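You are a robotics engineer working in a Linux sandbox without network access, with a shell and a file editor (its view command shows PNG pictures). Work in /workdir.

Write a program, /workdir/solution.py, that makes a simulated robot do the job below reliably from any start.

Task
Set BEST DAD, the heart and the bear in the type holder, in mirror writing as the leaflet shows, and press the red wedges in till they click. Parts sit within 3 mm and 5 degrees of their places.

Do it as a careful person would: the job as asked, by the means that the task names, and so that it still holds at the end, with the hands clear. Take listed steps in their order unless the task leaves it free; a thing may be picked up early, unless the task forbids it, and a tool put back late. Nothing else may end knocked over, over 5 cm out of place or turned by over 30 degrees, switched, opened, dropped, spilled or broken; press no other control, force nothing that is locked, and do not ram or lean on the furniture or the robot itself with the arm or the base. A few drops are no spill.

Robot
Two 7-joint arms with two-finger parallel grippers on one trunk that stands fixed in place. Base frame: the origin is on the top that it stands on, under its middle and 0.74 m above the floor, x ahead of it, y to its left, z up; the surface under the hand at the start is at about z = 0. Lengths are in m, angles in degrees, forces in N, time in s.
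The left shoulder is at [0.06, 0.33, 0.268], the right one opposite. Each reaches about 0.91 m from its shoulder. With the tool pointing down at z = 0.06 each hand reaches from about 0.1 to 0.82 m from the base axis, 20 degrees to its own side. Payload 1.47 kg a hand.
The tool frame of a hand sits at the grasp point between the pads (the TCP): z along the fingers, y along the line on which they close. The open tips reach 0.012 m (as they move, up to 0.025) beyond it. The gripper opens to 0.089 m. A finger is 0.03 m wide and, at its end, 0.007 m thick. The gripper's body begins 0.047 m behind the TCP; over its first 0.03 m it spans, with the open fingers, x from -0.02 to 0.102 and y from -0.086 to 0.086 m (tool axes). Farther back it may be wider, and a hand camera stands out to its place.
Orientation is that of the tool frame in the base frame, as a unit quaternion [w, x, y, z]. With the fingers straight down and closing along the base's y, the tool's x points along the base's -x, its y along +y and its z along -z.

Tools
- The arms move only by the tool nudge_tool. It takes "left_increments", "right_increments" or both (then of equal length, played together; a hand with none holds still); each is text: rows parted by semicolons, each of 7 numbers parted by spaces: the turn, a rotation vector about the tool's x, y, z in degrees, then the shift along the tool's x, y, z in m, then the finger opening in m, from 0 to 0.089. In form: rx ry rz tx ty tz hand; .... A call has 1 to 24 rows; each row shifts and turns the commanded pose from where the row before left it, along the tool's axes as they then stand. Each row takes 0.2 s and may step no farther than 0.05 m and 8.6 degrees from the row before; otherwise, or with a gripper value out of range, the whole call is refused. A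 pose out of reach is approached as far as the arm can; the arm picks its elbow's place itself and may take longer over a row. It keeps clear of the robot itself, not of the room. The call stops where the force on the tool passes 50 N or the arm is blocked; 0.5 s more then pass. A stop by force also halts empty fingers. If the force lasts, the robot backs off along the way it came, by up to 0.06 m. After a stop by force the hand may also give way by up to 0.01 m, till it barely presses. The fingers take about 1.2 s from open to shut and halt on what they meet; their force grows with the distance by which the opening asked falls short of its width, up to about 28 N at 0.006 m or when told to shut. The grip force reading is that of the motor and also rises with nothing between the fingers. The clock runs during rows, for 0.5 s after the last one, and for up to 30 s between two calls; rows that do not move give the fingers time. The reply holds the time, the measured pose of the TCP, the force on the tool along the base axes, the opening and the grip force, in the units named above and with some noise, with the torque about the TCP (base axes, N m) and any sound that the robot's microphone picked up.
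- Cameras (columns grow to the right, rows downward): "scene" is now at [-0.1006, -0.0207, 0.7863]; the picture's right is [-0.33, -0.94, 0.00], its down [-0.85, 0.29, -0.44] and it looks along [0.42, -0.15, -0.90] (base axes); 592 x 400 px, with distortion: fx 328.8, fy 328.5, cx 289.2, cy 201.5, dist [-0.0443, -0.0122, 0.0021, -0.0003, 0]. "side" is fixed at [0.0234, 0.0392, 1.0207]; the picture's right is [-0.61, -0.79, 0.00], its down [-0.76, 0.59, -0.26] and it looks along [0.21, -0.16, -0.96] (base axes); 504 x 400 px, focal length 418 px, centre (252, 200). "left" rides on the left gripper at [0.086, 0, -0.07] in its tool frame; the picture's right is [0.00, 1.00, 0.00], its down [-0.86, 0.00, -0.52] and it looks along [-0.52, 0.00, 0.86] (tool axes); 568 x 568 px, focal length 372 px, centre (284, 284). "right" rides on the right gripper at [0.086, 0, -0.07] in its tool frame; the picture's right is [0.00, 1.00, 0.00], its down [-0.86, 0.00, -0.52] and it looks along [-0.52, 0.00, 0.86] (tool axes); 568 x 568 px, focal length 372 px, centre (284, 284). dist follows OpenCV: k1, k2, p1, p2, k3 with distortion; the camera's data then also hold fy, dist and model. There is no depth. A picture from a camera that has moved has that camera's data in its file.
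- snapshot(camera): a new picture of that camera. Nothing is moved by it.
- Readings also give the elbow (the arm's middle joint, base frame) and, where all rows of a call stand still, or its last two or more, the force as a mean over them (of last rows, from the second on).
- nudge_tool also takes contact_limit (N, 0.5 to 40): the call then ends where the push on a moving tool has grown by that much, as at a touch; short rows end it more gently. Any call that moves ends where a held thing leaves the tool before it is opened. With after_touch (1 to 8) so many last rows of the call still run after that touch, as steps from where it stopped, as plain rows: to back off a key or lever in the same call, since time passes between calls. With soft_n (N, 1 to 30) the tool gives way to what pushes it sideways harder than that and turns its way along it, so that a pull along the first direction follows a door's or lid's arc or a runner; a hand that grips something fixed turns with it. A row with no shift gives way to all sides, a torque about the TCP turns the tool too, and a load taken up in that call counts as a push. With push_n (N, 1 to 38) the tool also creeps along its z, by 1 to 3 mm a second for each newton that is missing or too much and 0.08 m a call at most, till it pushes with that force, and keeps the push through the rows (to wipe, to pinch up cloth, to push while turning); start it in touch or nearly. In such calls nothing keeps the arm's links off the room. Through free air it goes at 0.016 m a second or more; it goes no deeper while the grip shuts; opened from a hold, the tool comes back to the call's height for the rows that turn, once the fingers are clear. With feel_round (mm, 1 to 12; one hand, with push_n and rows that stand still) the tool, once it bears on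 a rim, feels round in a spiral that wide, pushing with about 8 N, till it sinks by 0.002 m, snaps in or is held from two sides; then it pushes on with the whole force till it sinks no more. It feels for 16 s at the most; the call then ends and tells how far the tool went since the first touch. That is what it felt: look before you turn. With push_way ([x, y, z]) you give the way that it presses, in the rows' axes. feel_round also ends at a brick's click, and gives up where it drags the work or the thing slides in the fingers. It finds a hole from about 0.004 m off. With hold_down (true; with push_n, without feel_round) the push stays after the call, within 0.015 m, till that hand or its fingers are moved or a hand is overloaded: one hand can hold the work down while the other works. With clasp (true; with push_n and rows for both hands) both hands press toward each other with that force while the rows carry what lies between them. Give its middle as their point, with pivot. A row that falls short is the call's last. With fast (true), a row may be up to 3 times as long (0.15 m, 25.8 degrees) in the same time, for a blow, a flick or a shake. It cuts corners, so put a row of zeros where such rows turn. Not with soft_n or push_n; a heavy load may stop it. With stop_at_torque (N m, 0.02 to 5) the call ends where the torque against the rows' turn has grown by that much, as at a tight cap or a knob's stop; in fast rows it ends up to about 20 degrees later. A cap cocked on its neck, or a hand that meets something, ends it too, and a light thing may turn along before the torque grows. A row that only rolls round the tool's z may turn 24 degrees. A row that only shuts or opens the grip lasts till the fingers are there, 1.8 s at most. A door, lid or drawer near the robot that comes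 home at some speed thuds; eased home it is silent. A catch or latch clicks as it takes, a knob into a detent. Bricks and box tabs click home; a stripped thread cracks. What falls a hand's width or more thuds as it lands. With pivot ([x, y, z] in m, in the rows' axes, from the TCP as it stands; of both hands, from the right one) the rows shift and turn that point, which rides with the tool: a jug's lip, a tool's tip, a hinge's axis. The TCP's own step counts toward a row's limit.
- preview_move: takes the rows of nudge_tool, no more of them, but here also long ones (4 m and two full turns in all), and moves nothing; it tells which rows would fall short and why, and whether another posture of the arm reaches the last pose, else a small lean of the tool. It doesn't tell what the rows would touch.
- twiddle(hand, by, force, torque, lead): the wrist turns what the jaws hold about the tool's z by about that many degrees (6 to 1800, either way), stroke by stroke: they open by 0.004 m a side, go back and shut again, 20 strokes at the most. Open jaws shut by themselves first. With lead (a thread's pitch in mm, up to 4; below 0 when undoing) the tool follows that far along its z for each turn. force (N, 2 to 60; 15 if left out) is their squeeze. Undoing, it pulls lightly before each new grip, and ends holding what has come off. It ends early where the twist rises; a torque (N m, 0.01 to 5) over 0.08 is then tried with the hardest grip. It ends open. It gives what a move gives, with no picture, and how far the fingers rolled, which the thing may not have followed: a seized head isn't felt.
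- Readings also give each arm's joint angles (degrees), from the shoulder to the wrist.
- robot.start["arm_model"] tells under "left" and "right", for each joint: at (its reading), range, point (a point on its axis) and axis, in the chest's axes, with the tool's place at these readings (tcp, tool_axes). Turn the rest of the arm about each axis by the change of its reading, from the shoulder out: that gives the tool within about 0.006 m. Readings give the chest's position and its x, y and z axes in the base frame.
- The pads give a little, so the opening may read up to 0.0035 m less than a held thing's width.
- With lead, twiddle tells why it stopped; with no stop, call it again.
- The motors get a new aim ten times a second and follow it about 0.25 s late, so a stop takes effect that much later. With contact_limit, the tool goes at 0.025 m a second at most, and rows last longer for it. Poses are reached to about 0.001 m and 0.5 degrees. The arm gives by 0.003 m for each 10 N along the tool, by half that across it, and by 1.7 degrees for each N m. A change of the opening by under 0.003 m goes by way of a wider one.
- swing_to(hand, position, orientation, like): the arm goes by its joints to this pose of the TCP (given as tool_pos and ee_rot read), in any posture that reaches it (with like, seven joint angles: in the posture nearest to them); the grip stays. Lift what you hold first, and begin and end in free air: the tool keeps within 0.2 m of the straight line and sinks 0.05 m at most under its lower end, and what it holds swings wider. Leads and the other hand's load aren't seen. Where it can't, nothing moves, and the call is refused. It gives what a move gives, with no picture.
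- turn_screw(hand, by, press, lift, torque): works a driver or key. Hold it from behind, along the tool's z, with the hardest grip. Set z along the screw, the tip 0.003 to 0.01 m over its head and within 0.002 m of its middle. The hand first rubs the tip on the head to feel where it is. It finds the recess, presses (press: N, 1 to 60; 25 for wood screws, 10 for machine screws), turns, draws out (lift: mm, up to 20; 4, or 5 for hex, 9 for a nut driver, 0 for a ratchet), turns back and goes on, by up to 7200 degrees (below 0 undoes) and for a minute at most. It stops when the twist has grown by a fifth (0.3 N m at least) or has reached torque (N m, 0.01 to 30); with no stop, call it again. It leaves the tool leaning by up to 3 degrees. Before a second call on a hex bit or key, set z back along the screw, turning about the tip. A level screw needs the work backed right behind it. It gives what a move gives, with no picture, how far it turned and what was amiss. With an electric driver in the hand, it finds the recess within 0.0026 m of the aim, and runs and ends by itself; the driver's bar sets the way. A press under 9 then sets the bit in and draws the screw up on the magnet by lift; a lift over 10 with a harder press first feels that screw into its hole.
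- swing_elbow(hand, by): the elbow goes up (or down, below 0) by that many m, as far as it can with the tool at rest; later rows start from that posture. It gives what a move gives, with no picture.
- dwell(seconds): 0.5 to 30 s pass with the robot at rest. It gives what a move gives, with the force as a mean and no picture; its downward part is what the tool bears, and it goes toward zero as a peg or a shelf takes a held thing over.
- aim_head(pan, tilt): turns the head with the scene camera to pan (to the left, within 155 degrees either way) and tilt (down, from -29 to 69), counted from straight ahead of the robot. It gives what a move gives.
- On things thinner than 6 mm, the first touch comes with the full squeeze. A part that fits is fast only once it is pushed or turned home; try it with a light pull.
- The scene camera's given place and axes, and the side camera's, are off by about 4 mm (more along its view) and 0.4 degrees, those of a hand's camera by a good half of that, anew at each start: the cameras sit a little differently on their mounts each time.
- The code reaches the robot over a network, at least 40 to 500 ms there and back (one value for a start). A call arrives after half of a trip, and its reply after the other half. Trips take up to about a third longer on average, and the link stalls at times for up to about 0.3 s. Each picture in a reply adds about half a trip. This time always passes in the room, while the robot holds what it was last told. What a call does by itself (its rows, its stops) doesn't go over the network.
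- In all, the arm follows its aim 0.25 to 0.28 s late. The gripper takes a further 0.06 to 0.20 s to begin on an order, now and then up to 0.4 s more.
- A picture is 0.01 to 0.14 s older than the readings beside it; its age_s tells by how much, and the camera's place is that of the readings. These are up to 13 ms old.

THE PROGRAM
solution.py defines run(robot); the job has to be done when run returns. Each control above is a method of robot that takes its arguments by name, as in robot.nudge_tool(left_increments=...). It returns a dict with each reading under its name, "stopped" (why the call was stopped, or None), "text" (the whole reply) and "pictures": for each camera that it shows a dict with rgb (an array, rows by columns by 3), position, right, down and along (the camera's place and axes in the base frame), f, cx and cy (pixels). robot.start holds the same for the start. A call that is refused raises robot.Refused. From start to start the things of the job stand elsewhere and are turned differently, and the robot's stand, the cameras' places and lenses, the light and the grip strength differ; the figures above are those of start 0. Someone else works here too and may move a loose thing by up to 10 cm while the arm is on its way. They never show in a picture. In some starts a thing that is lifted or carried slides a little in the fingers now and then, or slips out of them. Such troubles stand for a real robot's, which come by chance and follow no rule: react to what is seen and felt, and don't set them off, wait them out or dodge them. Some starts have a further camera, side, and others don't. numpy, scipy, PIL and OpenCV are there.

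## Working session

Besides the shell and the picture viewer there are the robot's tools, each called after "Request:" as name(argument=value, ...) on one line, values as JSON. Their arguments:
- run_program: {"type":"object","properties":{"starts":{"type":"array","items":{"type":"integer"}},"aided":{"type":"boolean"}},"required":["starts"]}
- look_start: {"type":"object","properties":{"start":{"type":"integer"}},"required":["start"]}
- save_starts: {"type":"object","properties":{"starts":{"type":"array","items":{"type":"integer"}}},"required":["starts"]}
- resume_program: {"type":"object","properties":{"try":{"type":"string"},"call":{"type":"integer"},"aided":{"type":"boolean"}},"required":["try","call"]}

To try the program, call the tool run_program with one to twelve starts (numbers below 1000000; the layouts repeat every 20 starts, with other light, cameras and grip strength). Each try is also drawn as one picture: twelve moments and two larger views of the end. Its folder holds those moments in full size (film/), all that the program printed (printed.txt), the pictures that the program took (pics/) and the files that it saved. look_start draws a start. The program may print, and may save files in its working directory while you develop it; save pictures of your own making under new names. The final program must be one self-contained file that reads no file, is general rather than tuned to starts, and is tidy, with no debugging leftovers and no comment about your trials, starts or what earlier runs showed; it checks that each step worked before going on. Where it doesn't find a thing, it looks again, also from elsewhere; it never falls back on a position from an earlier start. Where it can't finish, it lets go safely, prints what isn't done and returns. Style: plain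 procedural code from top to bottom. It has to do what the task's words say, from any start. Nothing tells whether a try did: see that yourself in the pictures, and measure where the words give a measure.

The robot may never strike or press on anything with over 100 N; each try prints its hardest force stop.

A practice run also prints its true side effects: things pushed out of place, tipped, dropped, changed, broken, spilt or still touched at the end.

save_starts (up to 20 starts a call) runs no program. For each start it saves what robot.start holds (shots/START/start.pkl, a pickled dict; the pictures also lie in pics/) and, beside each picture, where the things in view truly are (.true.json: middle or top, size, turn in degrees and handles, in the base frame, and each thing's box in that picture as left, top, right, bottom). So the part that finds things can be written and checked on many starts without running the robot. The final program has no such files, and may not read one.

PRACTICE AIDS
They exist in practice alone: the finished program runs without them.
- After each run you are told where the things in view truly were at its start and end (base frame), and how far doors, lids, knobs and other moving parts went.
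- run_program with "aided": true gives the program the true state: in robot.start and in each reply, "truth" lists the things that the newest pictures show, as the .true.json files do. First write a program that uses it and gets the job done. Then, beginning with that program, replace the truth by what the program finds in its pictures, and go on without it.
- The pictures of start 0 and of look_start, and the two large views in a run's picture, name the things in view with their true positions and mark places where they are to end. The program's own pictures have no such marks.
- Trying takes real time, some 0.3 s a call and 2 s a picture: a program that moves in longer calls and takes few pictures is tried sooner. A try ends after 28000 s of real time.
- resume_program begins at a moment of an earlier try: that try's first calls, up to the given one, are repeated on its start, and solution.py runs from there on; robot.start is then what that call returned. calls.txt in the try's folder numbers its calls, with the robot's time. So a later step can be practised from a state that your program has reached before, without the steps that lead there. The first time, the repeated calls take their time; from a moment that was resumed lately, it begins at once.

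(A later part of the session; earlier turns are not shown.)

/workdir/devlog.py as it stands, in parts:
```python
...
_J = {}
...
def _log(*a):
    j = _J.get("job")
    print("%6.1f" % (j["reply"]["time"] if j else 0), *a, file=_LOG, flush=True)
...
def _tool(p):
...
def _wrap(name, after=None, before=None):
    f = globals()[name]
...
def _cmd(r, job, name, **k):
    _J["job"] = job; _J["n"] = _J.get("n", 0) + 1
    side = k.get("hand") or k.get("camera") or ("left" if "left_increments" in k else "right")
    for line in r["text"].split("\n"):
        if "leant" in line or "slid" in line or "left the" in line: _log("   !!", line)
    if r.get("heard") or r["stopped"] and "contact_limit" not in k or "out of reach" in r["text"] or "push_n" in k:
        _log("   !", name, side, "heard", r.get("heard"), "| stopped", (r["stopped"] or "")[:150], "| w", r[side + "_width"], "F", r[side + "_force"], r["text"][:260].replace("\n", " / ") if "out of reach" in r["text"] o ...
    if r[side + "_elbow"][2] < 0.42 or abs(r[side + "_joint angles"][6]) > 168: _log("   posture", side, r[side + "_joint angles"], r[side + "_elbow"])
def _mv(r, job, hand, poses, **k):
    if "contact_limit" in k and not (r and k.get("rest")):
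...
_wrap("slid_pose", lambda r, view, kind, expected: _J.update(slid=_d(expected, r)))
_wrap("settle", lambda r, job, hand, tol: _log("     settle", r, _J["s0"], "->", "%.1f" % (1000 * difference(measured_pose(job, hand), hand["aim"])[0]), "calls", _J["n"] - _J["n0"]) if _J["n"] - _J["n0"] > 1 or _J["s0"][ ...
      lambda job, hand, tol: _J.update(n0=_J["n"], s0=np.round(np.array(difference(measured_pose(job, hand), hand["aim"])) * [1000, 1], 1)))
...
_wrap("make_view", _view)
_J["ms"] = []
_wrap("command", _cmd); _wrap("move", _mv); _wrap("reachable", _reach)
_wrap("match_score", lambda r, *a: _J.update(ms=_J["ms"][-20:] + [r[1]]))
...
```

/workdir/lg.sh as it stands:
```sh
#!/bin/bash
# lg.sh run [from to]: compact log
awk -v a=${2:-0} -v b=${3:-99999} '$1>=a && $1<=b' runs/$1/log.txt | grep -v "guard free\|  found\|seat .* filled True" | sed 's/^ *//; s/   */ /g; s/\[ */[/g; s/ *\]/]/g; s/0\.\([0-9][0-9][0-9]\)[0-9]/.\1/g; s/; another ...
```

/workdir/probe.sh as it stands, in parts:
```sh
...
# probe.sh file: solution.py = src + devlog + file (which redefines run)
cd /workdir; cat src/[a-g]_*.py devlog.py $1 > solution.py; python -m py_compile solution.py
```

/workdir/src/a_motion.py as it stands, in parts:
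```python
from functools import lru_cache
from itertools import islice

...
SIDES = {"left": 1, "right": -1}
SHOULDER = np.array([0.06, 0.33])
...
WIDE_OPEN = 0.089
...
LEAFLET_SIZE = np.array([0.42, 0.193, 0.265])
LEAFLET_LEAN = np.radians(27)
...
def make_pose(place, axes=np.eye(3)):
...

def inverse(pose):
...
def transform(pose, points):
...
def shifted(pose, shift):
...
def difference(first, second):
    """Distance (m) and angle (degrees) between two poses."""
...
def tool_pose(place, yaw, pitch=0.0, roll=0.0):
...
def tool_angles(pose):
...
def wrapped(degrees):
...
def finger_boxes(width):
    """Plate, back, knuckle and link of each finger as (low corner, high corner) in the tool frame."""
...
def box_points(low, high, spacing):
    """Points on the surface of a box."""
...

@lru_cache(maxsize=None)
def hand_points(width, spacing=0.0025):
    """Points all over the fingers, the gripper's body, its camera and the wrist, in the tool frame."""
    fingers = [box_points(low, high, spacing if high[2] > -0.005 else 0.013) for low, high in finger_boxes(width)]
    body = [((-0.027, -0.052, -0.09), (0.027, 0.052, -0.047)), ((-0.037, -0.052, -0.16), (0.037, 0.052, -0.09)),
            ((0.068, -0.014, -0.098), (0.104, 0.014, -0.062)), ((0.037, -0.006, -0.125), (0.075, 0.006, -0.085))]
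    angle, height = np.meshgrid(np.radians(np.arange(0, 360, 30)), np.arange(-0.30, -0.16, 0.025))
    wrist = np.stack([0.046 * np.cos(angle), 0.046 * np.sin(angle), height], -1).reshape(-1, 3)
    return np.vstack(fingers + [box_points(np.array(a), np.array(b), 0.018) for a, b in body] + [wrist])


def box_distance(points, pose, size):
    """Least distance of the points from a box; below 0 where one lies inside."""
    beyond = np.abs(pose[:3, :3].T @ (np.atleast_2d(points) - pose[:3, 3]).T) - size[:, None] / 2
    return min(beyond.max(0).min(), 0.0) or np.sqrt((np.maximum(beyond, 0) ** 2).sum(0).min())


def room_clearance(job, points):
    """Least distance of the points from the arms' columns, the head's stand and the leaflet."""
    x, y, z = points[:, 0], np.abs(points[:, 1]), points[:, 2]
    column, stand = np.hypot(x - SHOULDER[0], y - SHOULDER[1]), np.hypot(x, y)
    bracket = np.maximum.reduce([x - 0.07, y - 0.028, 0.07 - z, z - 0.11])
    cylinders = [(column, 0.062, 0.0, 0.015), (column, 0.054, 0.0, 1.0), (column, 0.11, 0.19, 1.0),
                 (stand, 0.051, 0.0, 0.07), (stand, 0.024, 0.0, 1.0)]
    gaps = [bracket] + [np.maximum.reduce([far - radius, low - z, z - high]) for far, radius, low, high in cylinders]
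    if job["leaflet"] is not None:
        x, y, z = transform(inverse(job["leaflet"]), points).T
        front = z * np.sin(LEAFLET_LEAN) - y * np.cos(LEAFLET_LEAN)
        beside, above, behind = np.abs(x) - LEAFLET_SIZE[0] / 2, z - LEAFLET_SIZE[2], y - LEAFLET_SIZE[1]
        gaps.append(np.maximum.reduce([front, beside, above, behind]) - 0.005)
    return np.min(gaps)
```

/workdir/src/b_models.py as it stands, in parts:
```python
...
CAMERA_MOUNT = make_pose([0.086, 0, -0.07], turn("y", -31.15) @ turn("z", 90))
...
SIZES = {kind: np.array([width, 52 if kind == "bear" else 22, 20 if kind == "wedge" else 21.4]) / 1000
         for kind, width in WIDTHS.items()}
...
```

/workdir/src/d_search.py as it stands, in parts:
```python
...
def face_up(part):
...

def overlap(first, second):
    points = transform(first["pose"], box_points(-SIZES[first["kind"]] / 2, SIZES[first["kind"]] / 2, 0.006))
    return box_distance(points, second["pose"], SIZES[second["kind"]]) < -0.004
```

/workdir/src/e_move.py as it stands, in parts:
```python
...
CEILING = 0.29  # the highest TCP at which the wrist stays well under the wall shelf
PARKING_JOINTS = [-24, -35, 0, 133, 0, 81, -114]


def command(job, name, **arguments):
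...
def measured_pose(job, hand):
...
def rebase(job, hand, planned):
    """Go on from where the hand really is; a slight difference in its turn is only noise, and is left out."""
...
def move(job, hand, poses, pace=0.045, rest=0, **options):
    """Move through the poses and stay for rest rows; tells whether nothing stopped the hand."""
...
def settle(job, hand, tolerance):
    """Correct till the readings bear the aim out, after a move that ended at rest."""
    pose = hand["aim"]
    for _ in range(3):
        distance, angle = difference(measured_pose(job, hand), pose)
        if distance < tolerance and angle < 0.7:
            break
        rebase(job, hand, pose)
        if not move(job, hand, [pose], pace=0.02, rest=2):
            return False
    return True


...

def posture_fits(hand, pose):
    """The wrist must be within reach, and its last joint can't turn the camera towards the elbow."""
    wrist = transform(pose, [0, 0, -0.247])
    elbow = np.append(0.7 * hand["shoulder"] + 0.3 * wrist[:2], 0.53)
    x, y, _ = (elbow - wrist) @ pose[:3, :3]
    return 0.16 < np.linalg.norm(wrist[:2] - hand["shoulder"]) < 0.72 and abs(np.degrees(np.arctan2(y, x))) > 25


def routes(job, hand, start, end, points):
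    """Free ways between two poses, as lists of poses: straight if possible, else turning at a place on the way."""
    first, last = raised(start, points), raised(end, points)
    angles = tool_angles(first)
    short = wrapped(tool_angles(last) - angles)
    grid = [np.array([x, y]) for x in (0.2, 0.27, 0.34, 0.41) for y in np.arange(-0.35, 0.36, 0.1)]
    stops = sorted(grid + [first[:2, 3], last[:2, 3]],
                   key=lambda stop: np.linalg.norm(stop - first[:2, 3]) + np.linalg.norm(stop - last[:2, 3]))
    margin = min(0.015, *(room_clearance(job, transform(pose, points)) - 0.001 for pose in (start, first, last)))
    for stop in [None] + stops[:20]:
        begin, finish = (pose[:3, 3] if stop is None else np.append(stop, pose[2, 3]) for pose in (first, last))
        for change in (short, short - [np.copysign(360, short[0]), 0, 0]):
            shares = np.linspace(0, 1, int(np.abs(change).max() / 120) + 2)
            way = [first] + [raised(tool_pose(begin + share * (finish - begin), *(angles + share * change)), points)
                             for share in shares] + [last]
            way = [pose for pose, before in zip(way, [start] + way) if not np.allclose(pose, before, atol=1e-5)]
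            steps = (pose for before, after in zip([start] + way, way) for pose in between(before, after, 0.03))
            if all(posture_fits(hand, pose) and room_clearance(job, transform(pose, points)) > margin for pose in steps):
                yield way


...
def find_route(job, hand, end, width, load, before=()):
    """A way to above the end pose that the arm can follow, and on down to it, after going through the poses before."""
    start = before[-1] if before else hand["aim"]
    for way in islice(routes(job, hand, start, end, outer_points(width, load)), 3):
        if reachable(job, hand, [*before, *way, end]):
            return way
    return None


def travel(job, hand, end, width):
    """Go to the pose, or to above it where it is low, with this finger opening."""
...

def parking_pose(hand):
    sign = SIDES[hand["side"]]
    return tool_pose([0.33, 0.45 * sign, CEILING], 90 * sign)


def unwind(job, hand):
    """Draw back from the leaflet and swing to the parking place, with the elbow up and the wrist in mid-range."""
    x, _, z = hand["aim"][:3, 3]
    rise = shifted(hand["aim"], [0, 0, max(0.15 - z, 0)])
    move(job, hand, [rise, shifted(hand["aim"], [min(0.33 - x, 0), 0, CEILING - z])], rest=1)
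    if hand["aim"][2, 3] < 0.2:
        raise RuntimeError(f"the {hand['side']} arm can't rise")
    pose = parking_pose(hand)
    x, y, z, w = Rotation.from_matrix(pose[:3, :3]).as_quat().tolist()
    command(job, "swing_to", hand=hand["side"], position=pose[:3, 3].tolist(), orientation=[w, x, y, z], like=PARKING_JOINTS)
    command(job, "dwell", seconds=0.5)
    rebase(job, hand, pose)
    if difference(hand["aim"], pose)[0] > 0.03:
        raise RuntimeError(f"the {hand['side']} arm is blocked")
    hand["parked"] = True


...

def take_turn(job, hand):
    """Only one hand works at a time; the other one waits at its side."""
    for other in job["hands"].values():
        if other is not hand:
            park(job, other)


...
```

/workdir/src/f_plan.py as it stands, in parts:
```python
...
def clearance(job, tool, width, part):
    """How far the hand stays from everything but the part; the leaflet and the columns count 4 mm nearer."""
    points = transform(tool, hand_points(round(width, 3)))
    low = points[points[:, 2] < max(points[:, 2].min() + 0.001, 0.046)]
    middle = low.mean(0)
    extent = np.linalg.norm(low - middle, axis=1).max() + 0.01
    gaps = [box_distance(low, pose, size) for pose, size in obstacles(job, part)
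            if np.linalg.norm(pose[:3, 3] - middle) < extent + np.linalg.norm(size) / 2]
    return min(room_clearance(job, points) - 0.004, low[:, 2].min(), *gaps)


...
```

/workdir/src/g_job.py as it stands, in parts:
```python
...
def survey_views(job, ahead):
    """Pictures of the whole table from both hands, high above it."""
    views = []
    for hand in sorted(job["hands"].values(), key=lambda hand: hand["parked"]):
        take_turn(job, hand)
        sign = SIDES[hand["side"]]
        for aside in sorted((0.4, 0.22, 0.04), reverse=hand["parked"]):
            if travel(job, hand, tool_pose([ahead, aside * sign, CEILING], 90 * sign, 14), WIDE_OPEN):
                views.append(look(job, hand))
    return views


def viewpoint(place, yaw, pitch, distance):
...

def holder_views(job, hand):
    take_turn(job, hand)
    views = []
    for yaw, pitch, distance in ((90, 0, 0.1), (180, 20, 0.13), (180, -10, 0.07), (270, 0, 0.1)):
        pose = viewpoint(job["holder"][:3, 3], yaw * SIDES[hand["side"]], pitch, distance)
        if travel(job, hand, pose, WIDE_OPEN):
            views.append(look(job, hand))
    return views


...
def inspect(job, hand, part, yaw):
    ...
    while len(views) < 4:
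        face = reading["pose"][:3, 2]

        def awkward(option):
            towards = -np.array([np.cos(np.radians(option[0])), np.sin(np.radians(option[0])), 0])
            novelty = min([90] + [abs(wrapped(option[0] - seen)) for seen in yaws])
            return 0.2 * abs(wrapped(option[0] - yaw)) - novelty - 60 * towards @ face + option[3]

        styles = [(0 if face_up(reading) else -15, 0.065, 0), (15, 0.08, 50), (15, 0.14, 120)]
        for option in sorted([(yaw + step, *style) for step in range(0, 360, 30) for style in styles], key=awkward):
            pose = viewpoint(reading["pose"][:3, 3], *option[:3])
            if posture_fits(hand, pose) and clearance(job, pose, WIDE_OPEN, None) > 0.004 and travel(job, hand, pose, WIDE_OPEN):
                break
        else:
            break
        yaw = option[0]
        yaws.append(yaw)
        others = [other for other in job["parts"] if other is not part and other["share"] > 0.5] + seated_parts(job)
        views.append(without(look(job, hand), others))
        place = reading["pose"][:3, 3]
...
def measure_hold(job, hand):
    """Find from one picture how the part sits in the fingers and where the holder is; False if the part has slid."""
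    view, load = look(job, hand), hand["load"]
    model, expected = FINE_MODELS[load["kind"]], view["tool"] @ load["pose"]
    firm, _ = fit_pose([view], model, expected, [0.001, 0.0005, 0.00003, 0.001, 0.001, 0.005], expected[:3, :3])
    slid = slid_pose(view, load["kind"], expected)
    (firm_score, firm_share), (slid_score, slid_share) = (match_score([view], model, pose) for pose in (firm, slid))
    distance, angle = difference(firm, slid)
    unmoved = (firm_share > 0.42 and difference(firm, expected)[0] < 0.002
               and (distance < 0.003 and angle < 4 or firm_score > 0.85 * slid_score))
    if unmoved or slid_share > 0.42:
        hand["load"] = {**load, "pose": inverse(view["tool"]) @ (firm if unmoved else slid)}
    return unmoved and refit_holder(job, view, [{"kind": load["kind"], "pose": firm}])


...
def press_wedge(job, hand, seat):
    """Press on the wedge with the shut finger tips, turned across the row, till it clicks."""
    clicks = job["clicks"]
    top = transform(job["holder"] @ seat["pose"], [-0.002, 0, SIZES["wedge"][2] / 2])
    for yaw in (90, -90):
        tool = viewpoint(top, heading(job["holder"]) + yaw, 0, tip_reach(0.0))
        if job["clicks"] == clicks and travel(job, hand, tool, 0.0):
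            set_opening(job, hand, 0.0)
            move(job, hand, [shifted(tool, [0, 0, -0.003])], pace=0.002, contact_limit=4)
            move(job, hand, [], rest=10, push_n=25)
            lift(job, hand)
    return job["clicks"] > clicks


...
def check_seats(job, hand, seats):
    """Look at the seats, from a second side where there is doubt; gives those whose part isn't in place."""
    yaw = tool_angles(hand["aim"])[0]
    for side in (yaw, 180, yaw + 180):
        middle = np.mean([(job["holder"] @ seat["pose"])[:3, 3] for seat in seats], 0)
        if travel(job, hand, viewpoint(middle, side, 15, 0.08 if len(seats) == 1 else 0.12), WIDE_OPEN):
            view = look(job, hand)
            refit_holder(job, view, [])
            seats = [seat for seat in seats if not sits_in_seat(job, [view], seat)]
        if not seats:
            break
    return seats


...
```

```bash
cd /workdir && cut -c1-200 runs/012_start34/log.txt | grep -v "posture\|chest axes" ; grep "chest axes" runs/012_start34/log.txt | cut -c60-300| head -5
```

```text
   0.0 # unwind
   6.0 # unwind
  11.7 park [ -19  -37   -4  139   -2   78 -112] off -15 ez 0.539 err [0.0006 0.    ]
  14.3 go [0.32, 0.4, 0.1] 90 0 [ -15  -28    0  166    0   41 -105] off 1 ez 0.547 err [0.0021 0.    ]
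  17.5 go [0.32, 0, 0.1] 90 0 [  9   3  43 138  -3  40 -36] off -9 ez 0.559 err [0.0006 0.    ]
  18.7    ! swing_elbow left heard None | stopped  | w 0.0887 F [0.4, 0.1, 1.3] time: 18.7 / left_tool_pos: [0.3198, 0.0004, 0.1004] / left_ee_rot: [0.0, -0.707, 0.707, 0.0] / left_force: [0.4, 0.1, 1
  18.7 elbow [  9   3  43 138  -3  40 -36] off -8 ez 0.563 err [0.0006 0.    ]
  22.6 go [0.32, 0, 0.1] 180 0 [ 13   3  38 138  -3  40  54] off -11 ez 0.558 err [0.0008 0.1146]
  26.4 go [0.32, 0, 0.1] 270 0 [ 17   2  34 138  -2  40 143] off -10 ez 0.560 err [0.0012 0.2563]
  27.6    ! swing_elbow left heard None | stopped  | w 0.0887 F [0.4, 0.8, -0.9] time: 27.6 / left_tool_pos: [0.3204, 0.0011, 0.1] / left_ee_rot: [0.001, 0.707, 0.707, 0.0] / left_force: [0.4, 0.8, -0
  27.6 elbow [ 17   2  34 138  -2  40 143] off -10 ez 0.560 err [0.0012 0.1146]
  31.5 go [0.32, 0, 0.1] 180 0 [ 15   3  36 138  -2  40  53] off -11 ez 0.557 err [0.0016 0.1985]
  35.5 go [0.32, 0, 0.1] 90 0 [ 13   3  39 138  -3  40 -36] off -8 ez 0.562 err [0.0006 0.1146]
  36.7    ! swing_elbow left heard None | stopped  | w 0.0887 F [-0.8, -0.1, 0.0] time: 36.7 / left_tool_pos: [0.3203, 0.0004, 0.1] / left_ee_rot: [0.0, 0.708, -0.707, -0.001] / left_force: [-0.8, -0.
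  36.7 elbow [ 13   3  39 138  -3  40 -36] off -9 ez 0.559 err [0.0005 0.1403]
  38.8 roll 90 [ 17   3  35 138  -2  40  53] off -8 ez 0.559 err [0.001  0.2807]
  40.6 roll 90 [ 20   2  31 138  -2  40 143] off -3 ez 0.560 err [0.0011 0.2807]
  41.8    ! swing_elbow left heard None | stopped  | w 0.0887 F [-0.4, -0.5, 0.5] time: 41.8 / left_tool_pos: [0.3202, 0.0009, 0.0997] / left_ee_rot: [0.002, 0.706, 0.708, 0.0] / left_force: [-0.4, -0
  41.8 elbow [ 20   2  31 138  -2  40 143] off -8 ez 0.559 err [0.001  0.2807]
  43.7 roll -90 [ 18   3  33 138  -2  40  53] off -8 ez 0.558 err [0.0013 0.1146]
  45.6 roll -90 [ 16   3  36 138  -2  40 -37] off -8 ez 0.558 err [0.0011 0.1985]
  47.4 roll -90 [  13    3   38  138   -3   40 -126] off -11 ez 0.556 err [0.0009 0.    ]
  48.7    ! swing_elbow left heard None | stopped  | w 0.0887 F [0.8, -0.2, -0.3] time: 48.7 / left_tool_pos: [0.3199, 0.0004, 0.0993] / left_ee_rot: [0.0, -0.001, 1.0, 0.0] / left_force: [0.8, -0.2, 
  48.7 elbow [  14    3   38  138   -3   40 -126] off -11 ez 0.556 err [0.0008 0.1146]
  51.2    ! nudge_tool left heard None | stopped  | w 0.0887 F [0.4, 1.0, 0.3] time: 51.2 / left_tool_pos: [0.1578, -0.1916, 0.0987] / left_ee_rot: [0.0, -0.001, 1.0, 0.0] / left_force: [0.4, 1.0, 0.3
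  51.2 go [0.15, -0.2, 0.1] 0 0 [ 42  26  41 112 -22  50 -85] off -73 ez 0.514 err [0.     0.1146]
  52.5    ! swing_elbow left heard None | stopped  | w 0.0887 F [0.4, -0.6, -0.2] time: 52.5 / left_tool_pos: [0.1585, -0.1914, 0.0986] / left_ee_rot: [0.0, -0.001, 1.0, 0.0] / left_force: [0.4, -0.6,
  52.5 elbow [ 50  24  32 112 -16  48 -89] off -53 ez 0.515 err [0.0007 0.1146]
  53.7    ! nudge_tool left heard None | stopped  | w 0.0887 F [-0.6, -0.7, 0.0] time: 53.7 / left_tool_pos: [0.1583, -0.1915, 0.0987] / left_ee_rot: [0.0, -0.001, 1.0, 0.0] / left_force: [-0.6, -0.7,
  53.7 go [0.15, -0.2, 0.1] 90 0 [ 50  24  32 112 -16  48 -89] off -53 ez 0.515 err [0. 0.]
  57.6 go [0.3, 0.3, 0.1] 90 0 [  6 -36   1 171   1  44 -84] off 3 ez 0.538 err [0.0018 0.2292]
  58.8    ! swing_elbow left heard None | stopped  | w 0.0887 F [-1.3, 0.5, 0.0] time: 58.8 / left_tool_pos: [0.3018, 0.3004, 0.0995] / left_ee_rot: [-0.001, -0.705, 0.709, -0.001] / left_force: [-1.3
  58.8 elbow [  6 -36   1 171   1  44 -84] off 3 ez 0.538 err [0.0019 0.3624]
  63.2 go [0.3, 0.3, 0.1] 200 0 [-14 -38  25 170  21  47  12] off 69 ez 0.529 err [0.002 0.077]
  67.5 go [0.3, 0.3, 0.1] 310 0 [-33 -47  47 168  40  55 107] off 152 ez 0.495 err [0.0024 0.3505]
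  69.1    ! swing_elbow left heard None | stopped  | w 0.0887 F [0.5, 0.1, -0.5] time: 69.1 / left_tool_pos: [0.302, 0.3006, 0.0998] / left_ee_rot: [-0.001, 0.426, 0.905, 0.002] / left_force: [0.5, 0.
  69.1 elbow [-12 -38  23 170  19  46 123] off 63 ez 0.527 err [0.0021 0.4872]
  73.5 go [0.3, 0.3, 0.1] 200 0 [  8 -36   0 171   0  45  27] off -5 ez 0.537 err [0.0018 0.138 ]
  77.8 go [0.3, 0.3, 0.1] 90 0 [ 28 -38 -25 170 -21  47 -68] off -72 ez 0.526 err [0.0023 0.3032]
  79.2    ! swing_elbow left heard None | stopped  | w 0.0887 F [0.7, -0.2, -0.1] time: 79.2 / left_tool_pos: [0.3021, 0.301, 0.1003] / left_ee_rot: [-0.001, -0.707, 0.707, -0.002] / left_force: [0.7,
  79.2 elbow [ 21 -37 -18 171 -14  46 -73] off -47 ez 0.534 err [0.0023 0.2563]
  82.3 go [0.3, 0.1, 0.1] 90 60 [  90  -54  -86  172   35   10 -121] off -241 ez 0.440 err [0.0016 0.3283]
  84.5    ! swing_elbow left heard None | stopped  | w 0.0887 F [0.1, -0.9, 0.0] time: 84.5 / left_tool_pos: [0.3016, 0.1009, 0.1006] / left_ee_rot: [-0.355, -0.611, 0.613, -0.353] / left_force: [0.1,
  84.5 elbow [  63  -14  -50  166   85   48 -152] off -54 ez 0.561 err [0.0019 0.2473]
  86.9    ! nudge_tool left heard None | stopped  | w 0.0887 F [0.8, 1.0, 0.5] time: 86.9 / left_tool_pos: [0.3024, 0.1026, 0.1001] / left_ee_rot: [0.19, 0.802, -0.329, 0.46] / left_force: [0.8, 1.0, 
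  86.9 go [0.3, 0.1, 0.1] 180 60 [  39  -24    4  176  176   32 -176] off 4 ez 0.558 err [0. 0.]
  88.1    ! swing_elbow left heard None | stopped  | w 0.0887 F [0.0, 0.2, -0.2] time: 88.1 / left_tool_pos: [0.3024, 0.1022, 0.1004] / left_ee_rot: [0.19, 0.802, -0.33, 0.461] / left_force: [0.0, 0.2
  88.1 elbow [  39  -24    4  176  176   32 -176] off 4 ez 0.557 err [0.0005 0.1344]
  92.5 go [0.3, 0.1, 0.1] 180 0 [-16  32  76 127 140 -52 -94] off -114 ez 0.512 err [0.0016 0.2807]
  94.1    ! swing_elbow left heard None | stopped  | w 0.0887 F [0.5, -0.5, -0.3] time: 94.1 / left_tool_pos: [0.2999, 0.0988, 0.0994] / left_ee_rot: [0.002, 1.0, -0.003, 0.003] / left_force: [0.5, -0
  94.1 elbow [   4   17   47  124  162  -45 -117] off -51 ez 0.535 err [0.0013 0.5375]
s: [[1.0, 0.0, 0.0], [0.0, 1.0, 0.0], [0.0, 0.0, 1.0]]', 'head pan, tilt: [2.2, 63.0]']
s: [[1.0, 0.0, 0.0], [0.0, 1.0, 0.0], [0.0, 0.0, 1.0]]', 'head pan, tilt: [2.2, 63.0]']
s: [[1.0, 0.0, 0.0], [0.0, 1.0, 0.0], [0.0, 0.0, 1.0]]', 'head pan, tilt: [2.2, 63.0]']
s: [[1.0, 0.0, 0.0], [0.0, 1.0, 0.0], [0.0, 0.0, 1.0]]', 'head pan, tilt: [2.2, 63.0]']
s: [[1.0, 0.0, 0.0], [0.0, 1.0, 0.0], [0.0, 0.0, 1.0]]', 'head pan, tilt: [2.2, 63.0]']
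```

```bash
cd /workdir
python - <<'E'
p='src/a_motion.py'; s=open(p).read()
a=s.index('@lru_cache'); b=s.index('def box_distance')
s=s[:a]+'''@lru_cache(maxsize=None)
def hand_points(width, spacing=0.0025):
    """Points all over the fingers, the gripper's body and its camera, in the tool frame."""
    fingers = [box_points(low, high, spacing if high[2] > -0.005 else 0.013) for low, high in finger_boxes(width)]
    body = [((-0.027, -0.052, -0.09), (0.027, 0.052, -0.047)), ((-0.037, -0.052, -0.16), (0.037, 0.052, -0.09)),
            ((0.068, -0.014, -0.098), (0.104, 0.014, -0.062)), ((0.037, -0.006, -0.125), (0.075, 0.006, -0.085))]
    return np.vstack(fingers + [box_points(np.array(low), np.array(high), 0.018) for low, high in body])


'''+s[b:]
a=s.index('def room_clearance')
s=s[:a]+'''def room_clearance(job, points):
    """Least distance of the points from the arms' columns, the head's stand and the leaflet."""
    x, y, z = points[:, 0], np.abs(points[:, 1]), points[:, 2]
    column, stand = np.hypot(x - SHOULDER[0], y - SHOULDER[1]), np.hypot(x, y)
    gaps = [column - 0.054, np.maximum(column - 0.062, z - 0.015), stand - 0.024, np.maximum(stand - 0.051, z - 0.07),
            np.maximum.reduce([x - 0.07, y - 0.028, 0.07 - z, z - 0.11])]
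    if job["leaflet"] is not None:
        x, y, z = transform(inverse(job["leaflet"]), points).T
        front = z * np.sin(LEAFLET_LEAN) - y * np.cos(LEAFLET_LEAN)
        beside, above, behind = np.abs(x) - LEAFLET_SIZE[0] / 2, z - LEAFLET_SIZE[2], y - LEAFLET_SIZE[1]
        gaps.append(np.maximum.reduce([front, beside, above, behind]) - 0.005)
    return np.min(gaps)


def hand_clearance(job, pose, points):
    """The same for a hand at this pose, with its wrist, and with its camera kept off the wide shoulders."""
    x, y, z = transform(pose, CAMERA_MOUNT[:3, 3])
    camera = max(np.hypot(x - SHOULDER[0], abs(y) - SHOULDER[1]) - 0.125, 0.16 - z)
    wrist = room_clearance(job, transform(pose, [[0, 0, -0.2], [0, 0, -0.25], [0, 0, -0.3]])) - 0.046
    return min(room_clearance(job, transform(pose, points)), wrist, camera)
'''
open(p,'w').write(s)

p='src/d_search.py'; s=open(p).read()
a=s.index('def overlap')
s=s[:a]+'''def overlap(first, second):
    core = transform(first["pose"], box_points(-SIZES[first["kind"]] / 4, SIZES[first["kind"]] / 4, 0.004))
    return box_distance(core, second["pose"], SIZES[second["kind"]]) < 0
'''
open(p,'w').write(s)

p='src/f_plan.py'; s=open(p).read()
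s=s.replace('return min(room_clearance(job, points) - 0.004, low[:, 2].min(), *gaps)','return min(hand_clearance(job, tool, hand_points(round(width, 3))) - 0.003, low[:, 2].min(), *gaps)')
s=s.replace('count 4 mm nearer','count 3 mm nearer')
open(p,'w').write(s)

p='src/e_move.py'; s=open(p).read()
s=s.replace('''PARKING_JOINTS = [-24, -35, 0, 133, 0, 81, -114]
''','''UPPER_ARM, FOREARM = np.hypot(0.293, 0.0525), np.hypot(0.3425, 0.0775)
''')
a=s.index('def posture_fits'); b=s.index('def routes')
s=s[:a]+'''def plain_posture(hand, pose):
    """The joint angles that reach the pose with the elbow straight up; the fifth is given without its sign."""
    sign, axis = SIDES[hand["side"]], pose[:3, 2]
    flange = transform(pose, [0, 0, -0.247]) - [*hand["shoulder"], 0.268]
    forearm = flange * [1, 1, 0]
    for _ in range(4):
        outward = forearm - forearm @ axis * axis
        wrist = flange - 0.076 * outward / np.linalg.norm(outward)
        bearing, level, span = np.arctan2(wrist[1], wrist[0]), np.hypot(*wrist[:2]), np.linalg.norm(wrist)
        cosine = (UPPER_ARM ** 2 + span ** 2 - FOREARM ** 2) / (2 * UPPER_ARM * span)
        rise = np.arctan2(wrist[2], level) + np.arccos(min(max(cosine, -1), 1))
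        slope = np.arctan2(wrist[2] - UPPER_ARM * np.sin(rise), level - UPPER_ARM * np.cos(rise)) - 0.2225
        forearm = np.array([np.cos(bearing) * np.cos(slope), np.sin(bearing) * np.cos(slope), np.sin(slope)])
    x, y, z = forearm @ pose[:3, :3]
    twist = np.arccos(np.clip((z * forearm[2] - axis[2]) / (np.hypot(x, y) * np.cos(slope)), -1, 1))
    return np.degrees([-sign * bearing, np.pi / 2 - 0.1773 - rise, 0, rise + 0.1773 - slope, twist,
                       np.arctan2(np.hypot(x, y), z), sign * np.arctan2(y, x)])


def posture_fits(hand, pose):
    """Whether the plain posture keeps clear of the joints' stops and of the stretched wrist."""
    *_, elbow, twist, bend, roll = plain_posture(hand, pose)
    return 50 < elbow < 178 and twist < 115 and bend > 15 and abs(roll) < 162


'''+s[b:]
s=s.replace('''room_clearance(job, transform(pose, points)) - 0.001 for pose in (start''','''hand_clearance(job, pose, points) - 0.001 for pose in (start''')
s=s.replace('''            if all(posture_fits(hand, pose) and room_clearance(job, transform(pose, points)) > margin for pose in steps):
                yield way
''','''            if all(posture_fits(hand, pose) and hand_clearance(job, pose, points) > margin
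                   for pose in dropwhile(lambda pose: not posture_fits(hand, pose), steps)):
                yield way
''')
s=s.replace('''    for way in islice(routes(''','''    if not posture_fits(hand, end):
        return None
    for way in islice(routes(''')
a=s.index('def parking_pose'); b=s.index('def take_turn')
s=s[:a]+'''def station(job, hand, pose):
    """The place in free air nearest to the pose where this arm has room to change its posture."""
    ring = np.array([[0.14 * np.cos(angle), 0.14 * np.sin(angle), 0] for angle in np.arange(12) * np.pi / 6])
    other_shoulder = hand["shoulder"] * [1, -1]
    height = CEILING if job["leaflet"] is None else np.clip(pose[2, 3], 0.16, CEILING)
    places = [np.array([x, y, height]) for x in np.arange(0.21, 0.34, 0.04) for y in np.arange(-0.56, 0.57, 0.04)]
    return next(place for place in sorted(places, key=lambda place: np.linalg.norm(place - pose[:3, 3]))
                if 0.28 < np.linalg.norm(place[:2] - hand["shoulder"]) < 0.6
                and np.linalg.norm(place[:2] - other_shoulder) > 0.3 and room_clearance(job, place + ring) > 0)


def bearing_of(hand, place):
    return np.degrees(np.arctan2(place[1] - hand["shoulder"][1], place[0] - hand["shoulder"][0]))


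def swing(job, hand, yaw):
    """Change to the plain posture on the spot, with the fingers down and as near this yaw as the wrist allows."""
    place = hand["aim"][:3, 3]
    middle = bearing_of(hand, place) + 180
    pose = tool_pose(place, middle + np.clip(wrapped(yaw - middle), -145, 145))
    x, y, z, w = Rotation.from_matrix(pose[:3, :3]).as_quat().tolist()
    try:
        command(job, "swing_to", hand=hand["side"], position=place.tolist(), orientation=[w, x, y, z],
                like=plain_posture(hand, pose).tolist())
    except job["robot"].Refused:
        return
    command(job, "dwell", seconds=0.5)
    rebase(job, hand, pose)


def unwind(job, hand, yaw):
    """Rise, go straight to the nearest station and take the plain posture there."""
    place = station(job, hand, hand["aim"])
    move(job, hand, [shifted(hand["aim"], [0, 0, max(0.16 - hand["aim"][2, 3], 0)]),
                     make_pose(place, hand["aim"][:3, :3])], rest=1)
    if hand["aim"][2, 3] < 0.14:
        raise RuntimeError(f"the {hand['side']} arm can't rise")
    swing(job, hand, yaw)


def fly(job, hand, end, width=WIDE_OPEN):
    """Travel with an empty hand; as rows let the elbow wander, take the plain posture again near the end."""
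    joints = np.array(job["reply"][hand["side"] + "_joint angles"])
    distance, angle = difference(hand["aim"], end)
    plain = np.abs(joints - plain_posture(hand, hand["aim"]))[[0, 2, 3, 5, 6]].max() < 25
    if plain and distance < 0.2 and angle < 100 and travel(job, hand, end, width):
        return True
    place, yaw = station(job, hand, end), tool_angles(end)[0]
    for _ in range(2):
        roll = wrapped(tool_angles(hand["aim"])[0] - bearing_of(hand, hand["aim"][:3, 3]) - 180)
        if travel(job, hand, tool_pose(place, bearing_of(hand, place) + 180 + np.clip(roll, -130, 130)), width):
            swing(job, hand, yaw)
            break
        unwind(job, hand, yaw)
    return travel(job, hand, end, width)


def park(job, hand):
    sign = SIDES[hand["side"]]
    if not (hand["parked"] or fly(job, hand, tool_pose([0.29, 0.56 * sign, CEILING], 120 * sign))):
        raise RuntimeError(f"the {hand['side']} arm is blocked")
    hand["parked"] = True


'''+s[b:]
s=s.replace('''        distance, angle = difference(measured_pose(job, hand), pose)
        if distance < tolerance and angle < 0.7:
''','''        real = measured_pose(job, hand)
        if np.linalg.norm((real - pose)[:3, 3] * [1, 1, 0.4]) < tolerance and difference(real, pose)[1] < 0.7:
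''')
open(p,'w').write(s)
p='src/a_motion.py'; s=open(p).read()
s=s.replace('from itertools import islice','from itertools import dropwhile, islice')
open(p,'w').write(s)

p='src/g_job.py'; s=open(p).read()
s=s.replace('if travel(job, hand, tool_pose([ahead, aside * sign, CEILING], 90 * sign, 14), WIDE_OPEN):','if fly(job, hand, tool_pose([ahead, aside * sign, CEILING], 90 * sign, 14)):')
s=s.replace('''        if travel(job, hand, pose, WIDE_OPEN):
            views.append''','''        if can_look_from(job, hand, pose) and fly(job, hand, pose):
            views.append''')
s=s.replace('''def holder_views''','''def can_look_from(job, hand, pose):
    return posture_fits(hand, pose) and clearance(job, pose, WIDE_OPEN, None) > 0.006


def holder_views''')
s=s.replace('for yaw, pitch, distance in ((90, 0, 0.1), (180, 20, 0.13), (180, -10, 0.07), (270, 0, 0.1)):','for yaw, pitch, distance in ((80, 0, 0.1), (160, 20, 0.13), (180, -10, 0.07), (255, 0, 0.1)):')
s=s.replace('''if posture_fits(hand, pose) and clearance(job, pose, WIDE_OPEN, None) > 0.004 and travel(job, hand, pose, WIDE_OPEN):''','''if can_look_from(job, hand, pose) and fly(job, hand, pose):''')
s=s.replace('''styles = [(0 if face_up(reading) else -15, 0.065, 0), (15, 0.08, 50), (15, 0.14, 120)]''','''styles = [(0 if face_up(reading) else -15, 0.065, 0), (15, 0.08, 50), (-25, 0.08, 60), (35, 0.08, 100),
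                  (15, 0.14, 120)]''')
s=s.replace('''        if travel(job, hand, viewpoint(middle, side, 15, 0.08 if len(seats) == 1 else 0.12), WIDE_OPEN):''','''        pose = viewpoint(middle, side, 15, 0.08 if len(seats) == 1 else 0.12)
        if can_look_from(job, hand, pose) and fly(job, hand, pose):''')
s=s.replace('''job["clicks"] == clicks and travel(job, hand, tool, 0.0):''','''job["clicks"] == clicks and posture_fits(hand, tool) and fly(job, hand, tool, 0.0):''')
s=s.replace('''            unwind(job, hand)
        get_bearings''','''            unwind(job, hand, 90 * SIDES[hand["side"]])
        get_bearings''')
s=s.replace('''    unmoved = (firm_share > 0.42 and difference(firm, expected)[0] < 0.002
               and (distance < 0.003 and angle < 4 or firm_score > 0.85 * slid_score))''','''    unmoved = (firm_share > 0.38 and difference(firm, expected)[0] < 0.0018
               and (distance < 0.006 and angle < 4 or firm_score > 0.85 * slid_score))''')
open(p,'w').write(s)

p='devlog.py'; s=open(p).read()
s=s.replace('''    if r[side + "_elbow"][2] < 0.42 or abs(r[side + "_joint angles"][6]) > 168: _log("   posture", side, r[side + "_joint angles"], r[side + "_elbow"])
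''','''    _J["side"] = side
''')
s=s.replace('''_J["ms"] = []
''','''def _sw(r, job, hand, yaw):
    q = np.array(job["reply"][hand["side"] + "_joint angles"]); e = np.abs(q - plain_posture(hand, hand["aim"])).max()
    if e > 12 or np.abs(q - _J["q0"])[:6].max() > 70: _log("     swing", hand["side"], _tool(hand["aim"]), np.round(_J["q0"]).astype(int), np.round(q).astype(int), "off plain %.0f" % e)
_wrap("swing", _sw, lambda job, hand, yaw: _J.update(q0=np.array(job["reply"][hand["side"] + "_joint angles"])))
_J["ms"] = []
''',1)
s=s.replace('''if _J["n"] - _J["n0"] > 1 or _J["s0"][0] > 2 or _J["s0"][1] > 0.6 else None''','''if _J["n"] - _J["n0"] > 2 or _J["s0"][0] > 3.5 or _J["s0"][1] > 0.7 else None''')
open(p,'w').write(s)
E
cat > /tmp/a4.py <<'E'
exec(open('/workdir/dev.py').read())
for s,P in (('left',[([.32,.4,.1],90,0),([.32,0,.1],270,0),([.3,.3,.1],200,0),([.3,.1,.1],180,60),([.3,.1,.1],90,60),([.29,.56,.29],120,0)]),('right',[([.29,-.56,.29],-120,0),([.3,0,.04],0,30),([.3,0,.04],90,60)])):
    h=dict(side=s,shoulder=SHOULDER*[1,SIDES[s]])
    for p in P: print(s,p,np.round(plain_posture(h,tool_pose(*p))),posture_fits(h,tool_pose(*p)))
t=time.time()
for _ in range(1000): posture_fits(h,tool_pose(*p))
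print(time.time()-t)
E
python /tmp/a4.py; ./build.sh; (timeout 550 python -u /tmp/t4.py 8 16 19 0 2 3 5 6 7 1 > /tmp/o1 &) ; timeout 550 python -u /tmp/t4.py 9 12 10 11 13 15 17 18 4 14; sleep 20; cat /tmp/o1
```

```text
left ([0.32, 0.4, 0.1], 90, 0) [ -15.  -28.    0.  167.    0.   42. -105.] True
left ([0.32, 0, 0.1], 270, 0) [ 52.   2.   0. 138.   0.  40. 142.] True
left ([0.3, 0.3, 0.1], 200, 0) [  7. -36.   0. 171.   0.  45.  27.] True
left ([0.3, 0.1, 0.1], 180, 60) [ 73. -11.   0. 167.  92.  56. 153.] True
left ([0.3, 0.1, 0.1], 90, 60) [  14.   -9.    0.  166.   89.   57. -153.] True
left ([0.29, 0.56, 0.29], 120, 0) [ -45.  -30.    0.  135.    0.   75. -105.] True
right ([0.29, -0.56, 0.29], -120, 0) [ -45.  -30.    0.  135.    0.   75. -105.] True
right ([0.3, 0, 0.04], 0, 30) [  44.   22.    0.  122.   23.   61. -152.] True
right ([0.3, 0, 0.04], 90, 60) [ 67.  50.   0.  86.  20. 101. 164.] False
0.1313633918762207
1544 solution.py
9 ['E/shift', 'S/shift', 'bear/shift'] 2.7s
12 ['B/None2@[ 0.06 -0.06]'] 4.0s
10 ['wedge/turn'] 3.1s
11 ['T/shift/turn'] 2.9s
13 ['T/shift/turn'] 3.2s
15 ['T/shift/turn', 'wedge/shift/turn'] 4.2s
17 ['T/shift', 'A/shift', 'wedge/shift/turn'] 3.4s
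18 ['B/shift/turn'] 2.8s
4 ['D/shift'] 2.7s
14 ['wedge/shift'] 3.0s
8 ['B/shift/turn', 'S/shift/turn', 'D/shift', 'heart/shift', 'wedge/set2@[0.18 0.2 ]'] 19.4s
16 ['B/shift', 'S/shift/turn', 'T/turn', 'A/shift/turn', 'wedge/shift2@[ 0.11 -0.13]'] 19.3s
19 ['D/turn'] 1.5s
0 ['E/turn'] 1.5s
2 ['T/shift/turn', 'heart/shift/shift/turn'] 3.6s
3 ['E/shift2/turn@[ 0.36 -0.08]', 'T/turn', 'bear/shift'] 2.7s
5 ['B/shift/turn', 'wedge/shift/turn'] 3.0s
```

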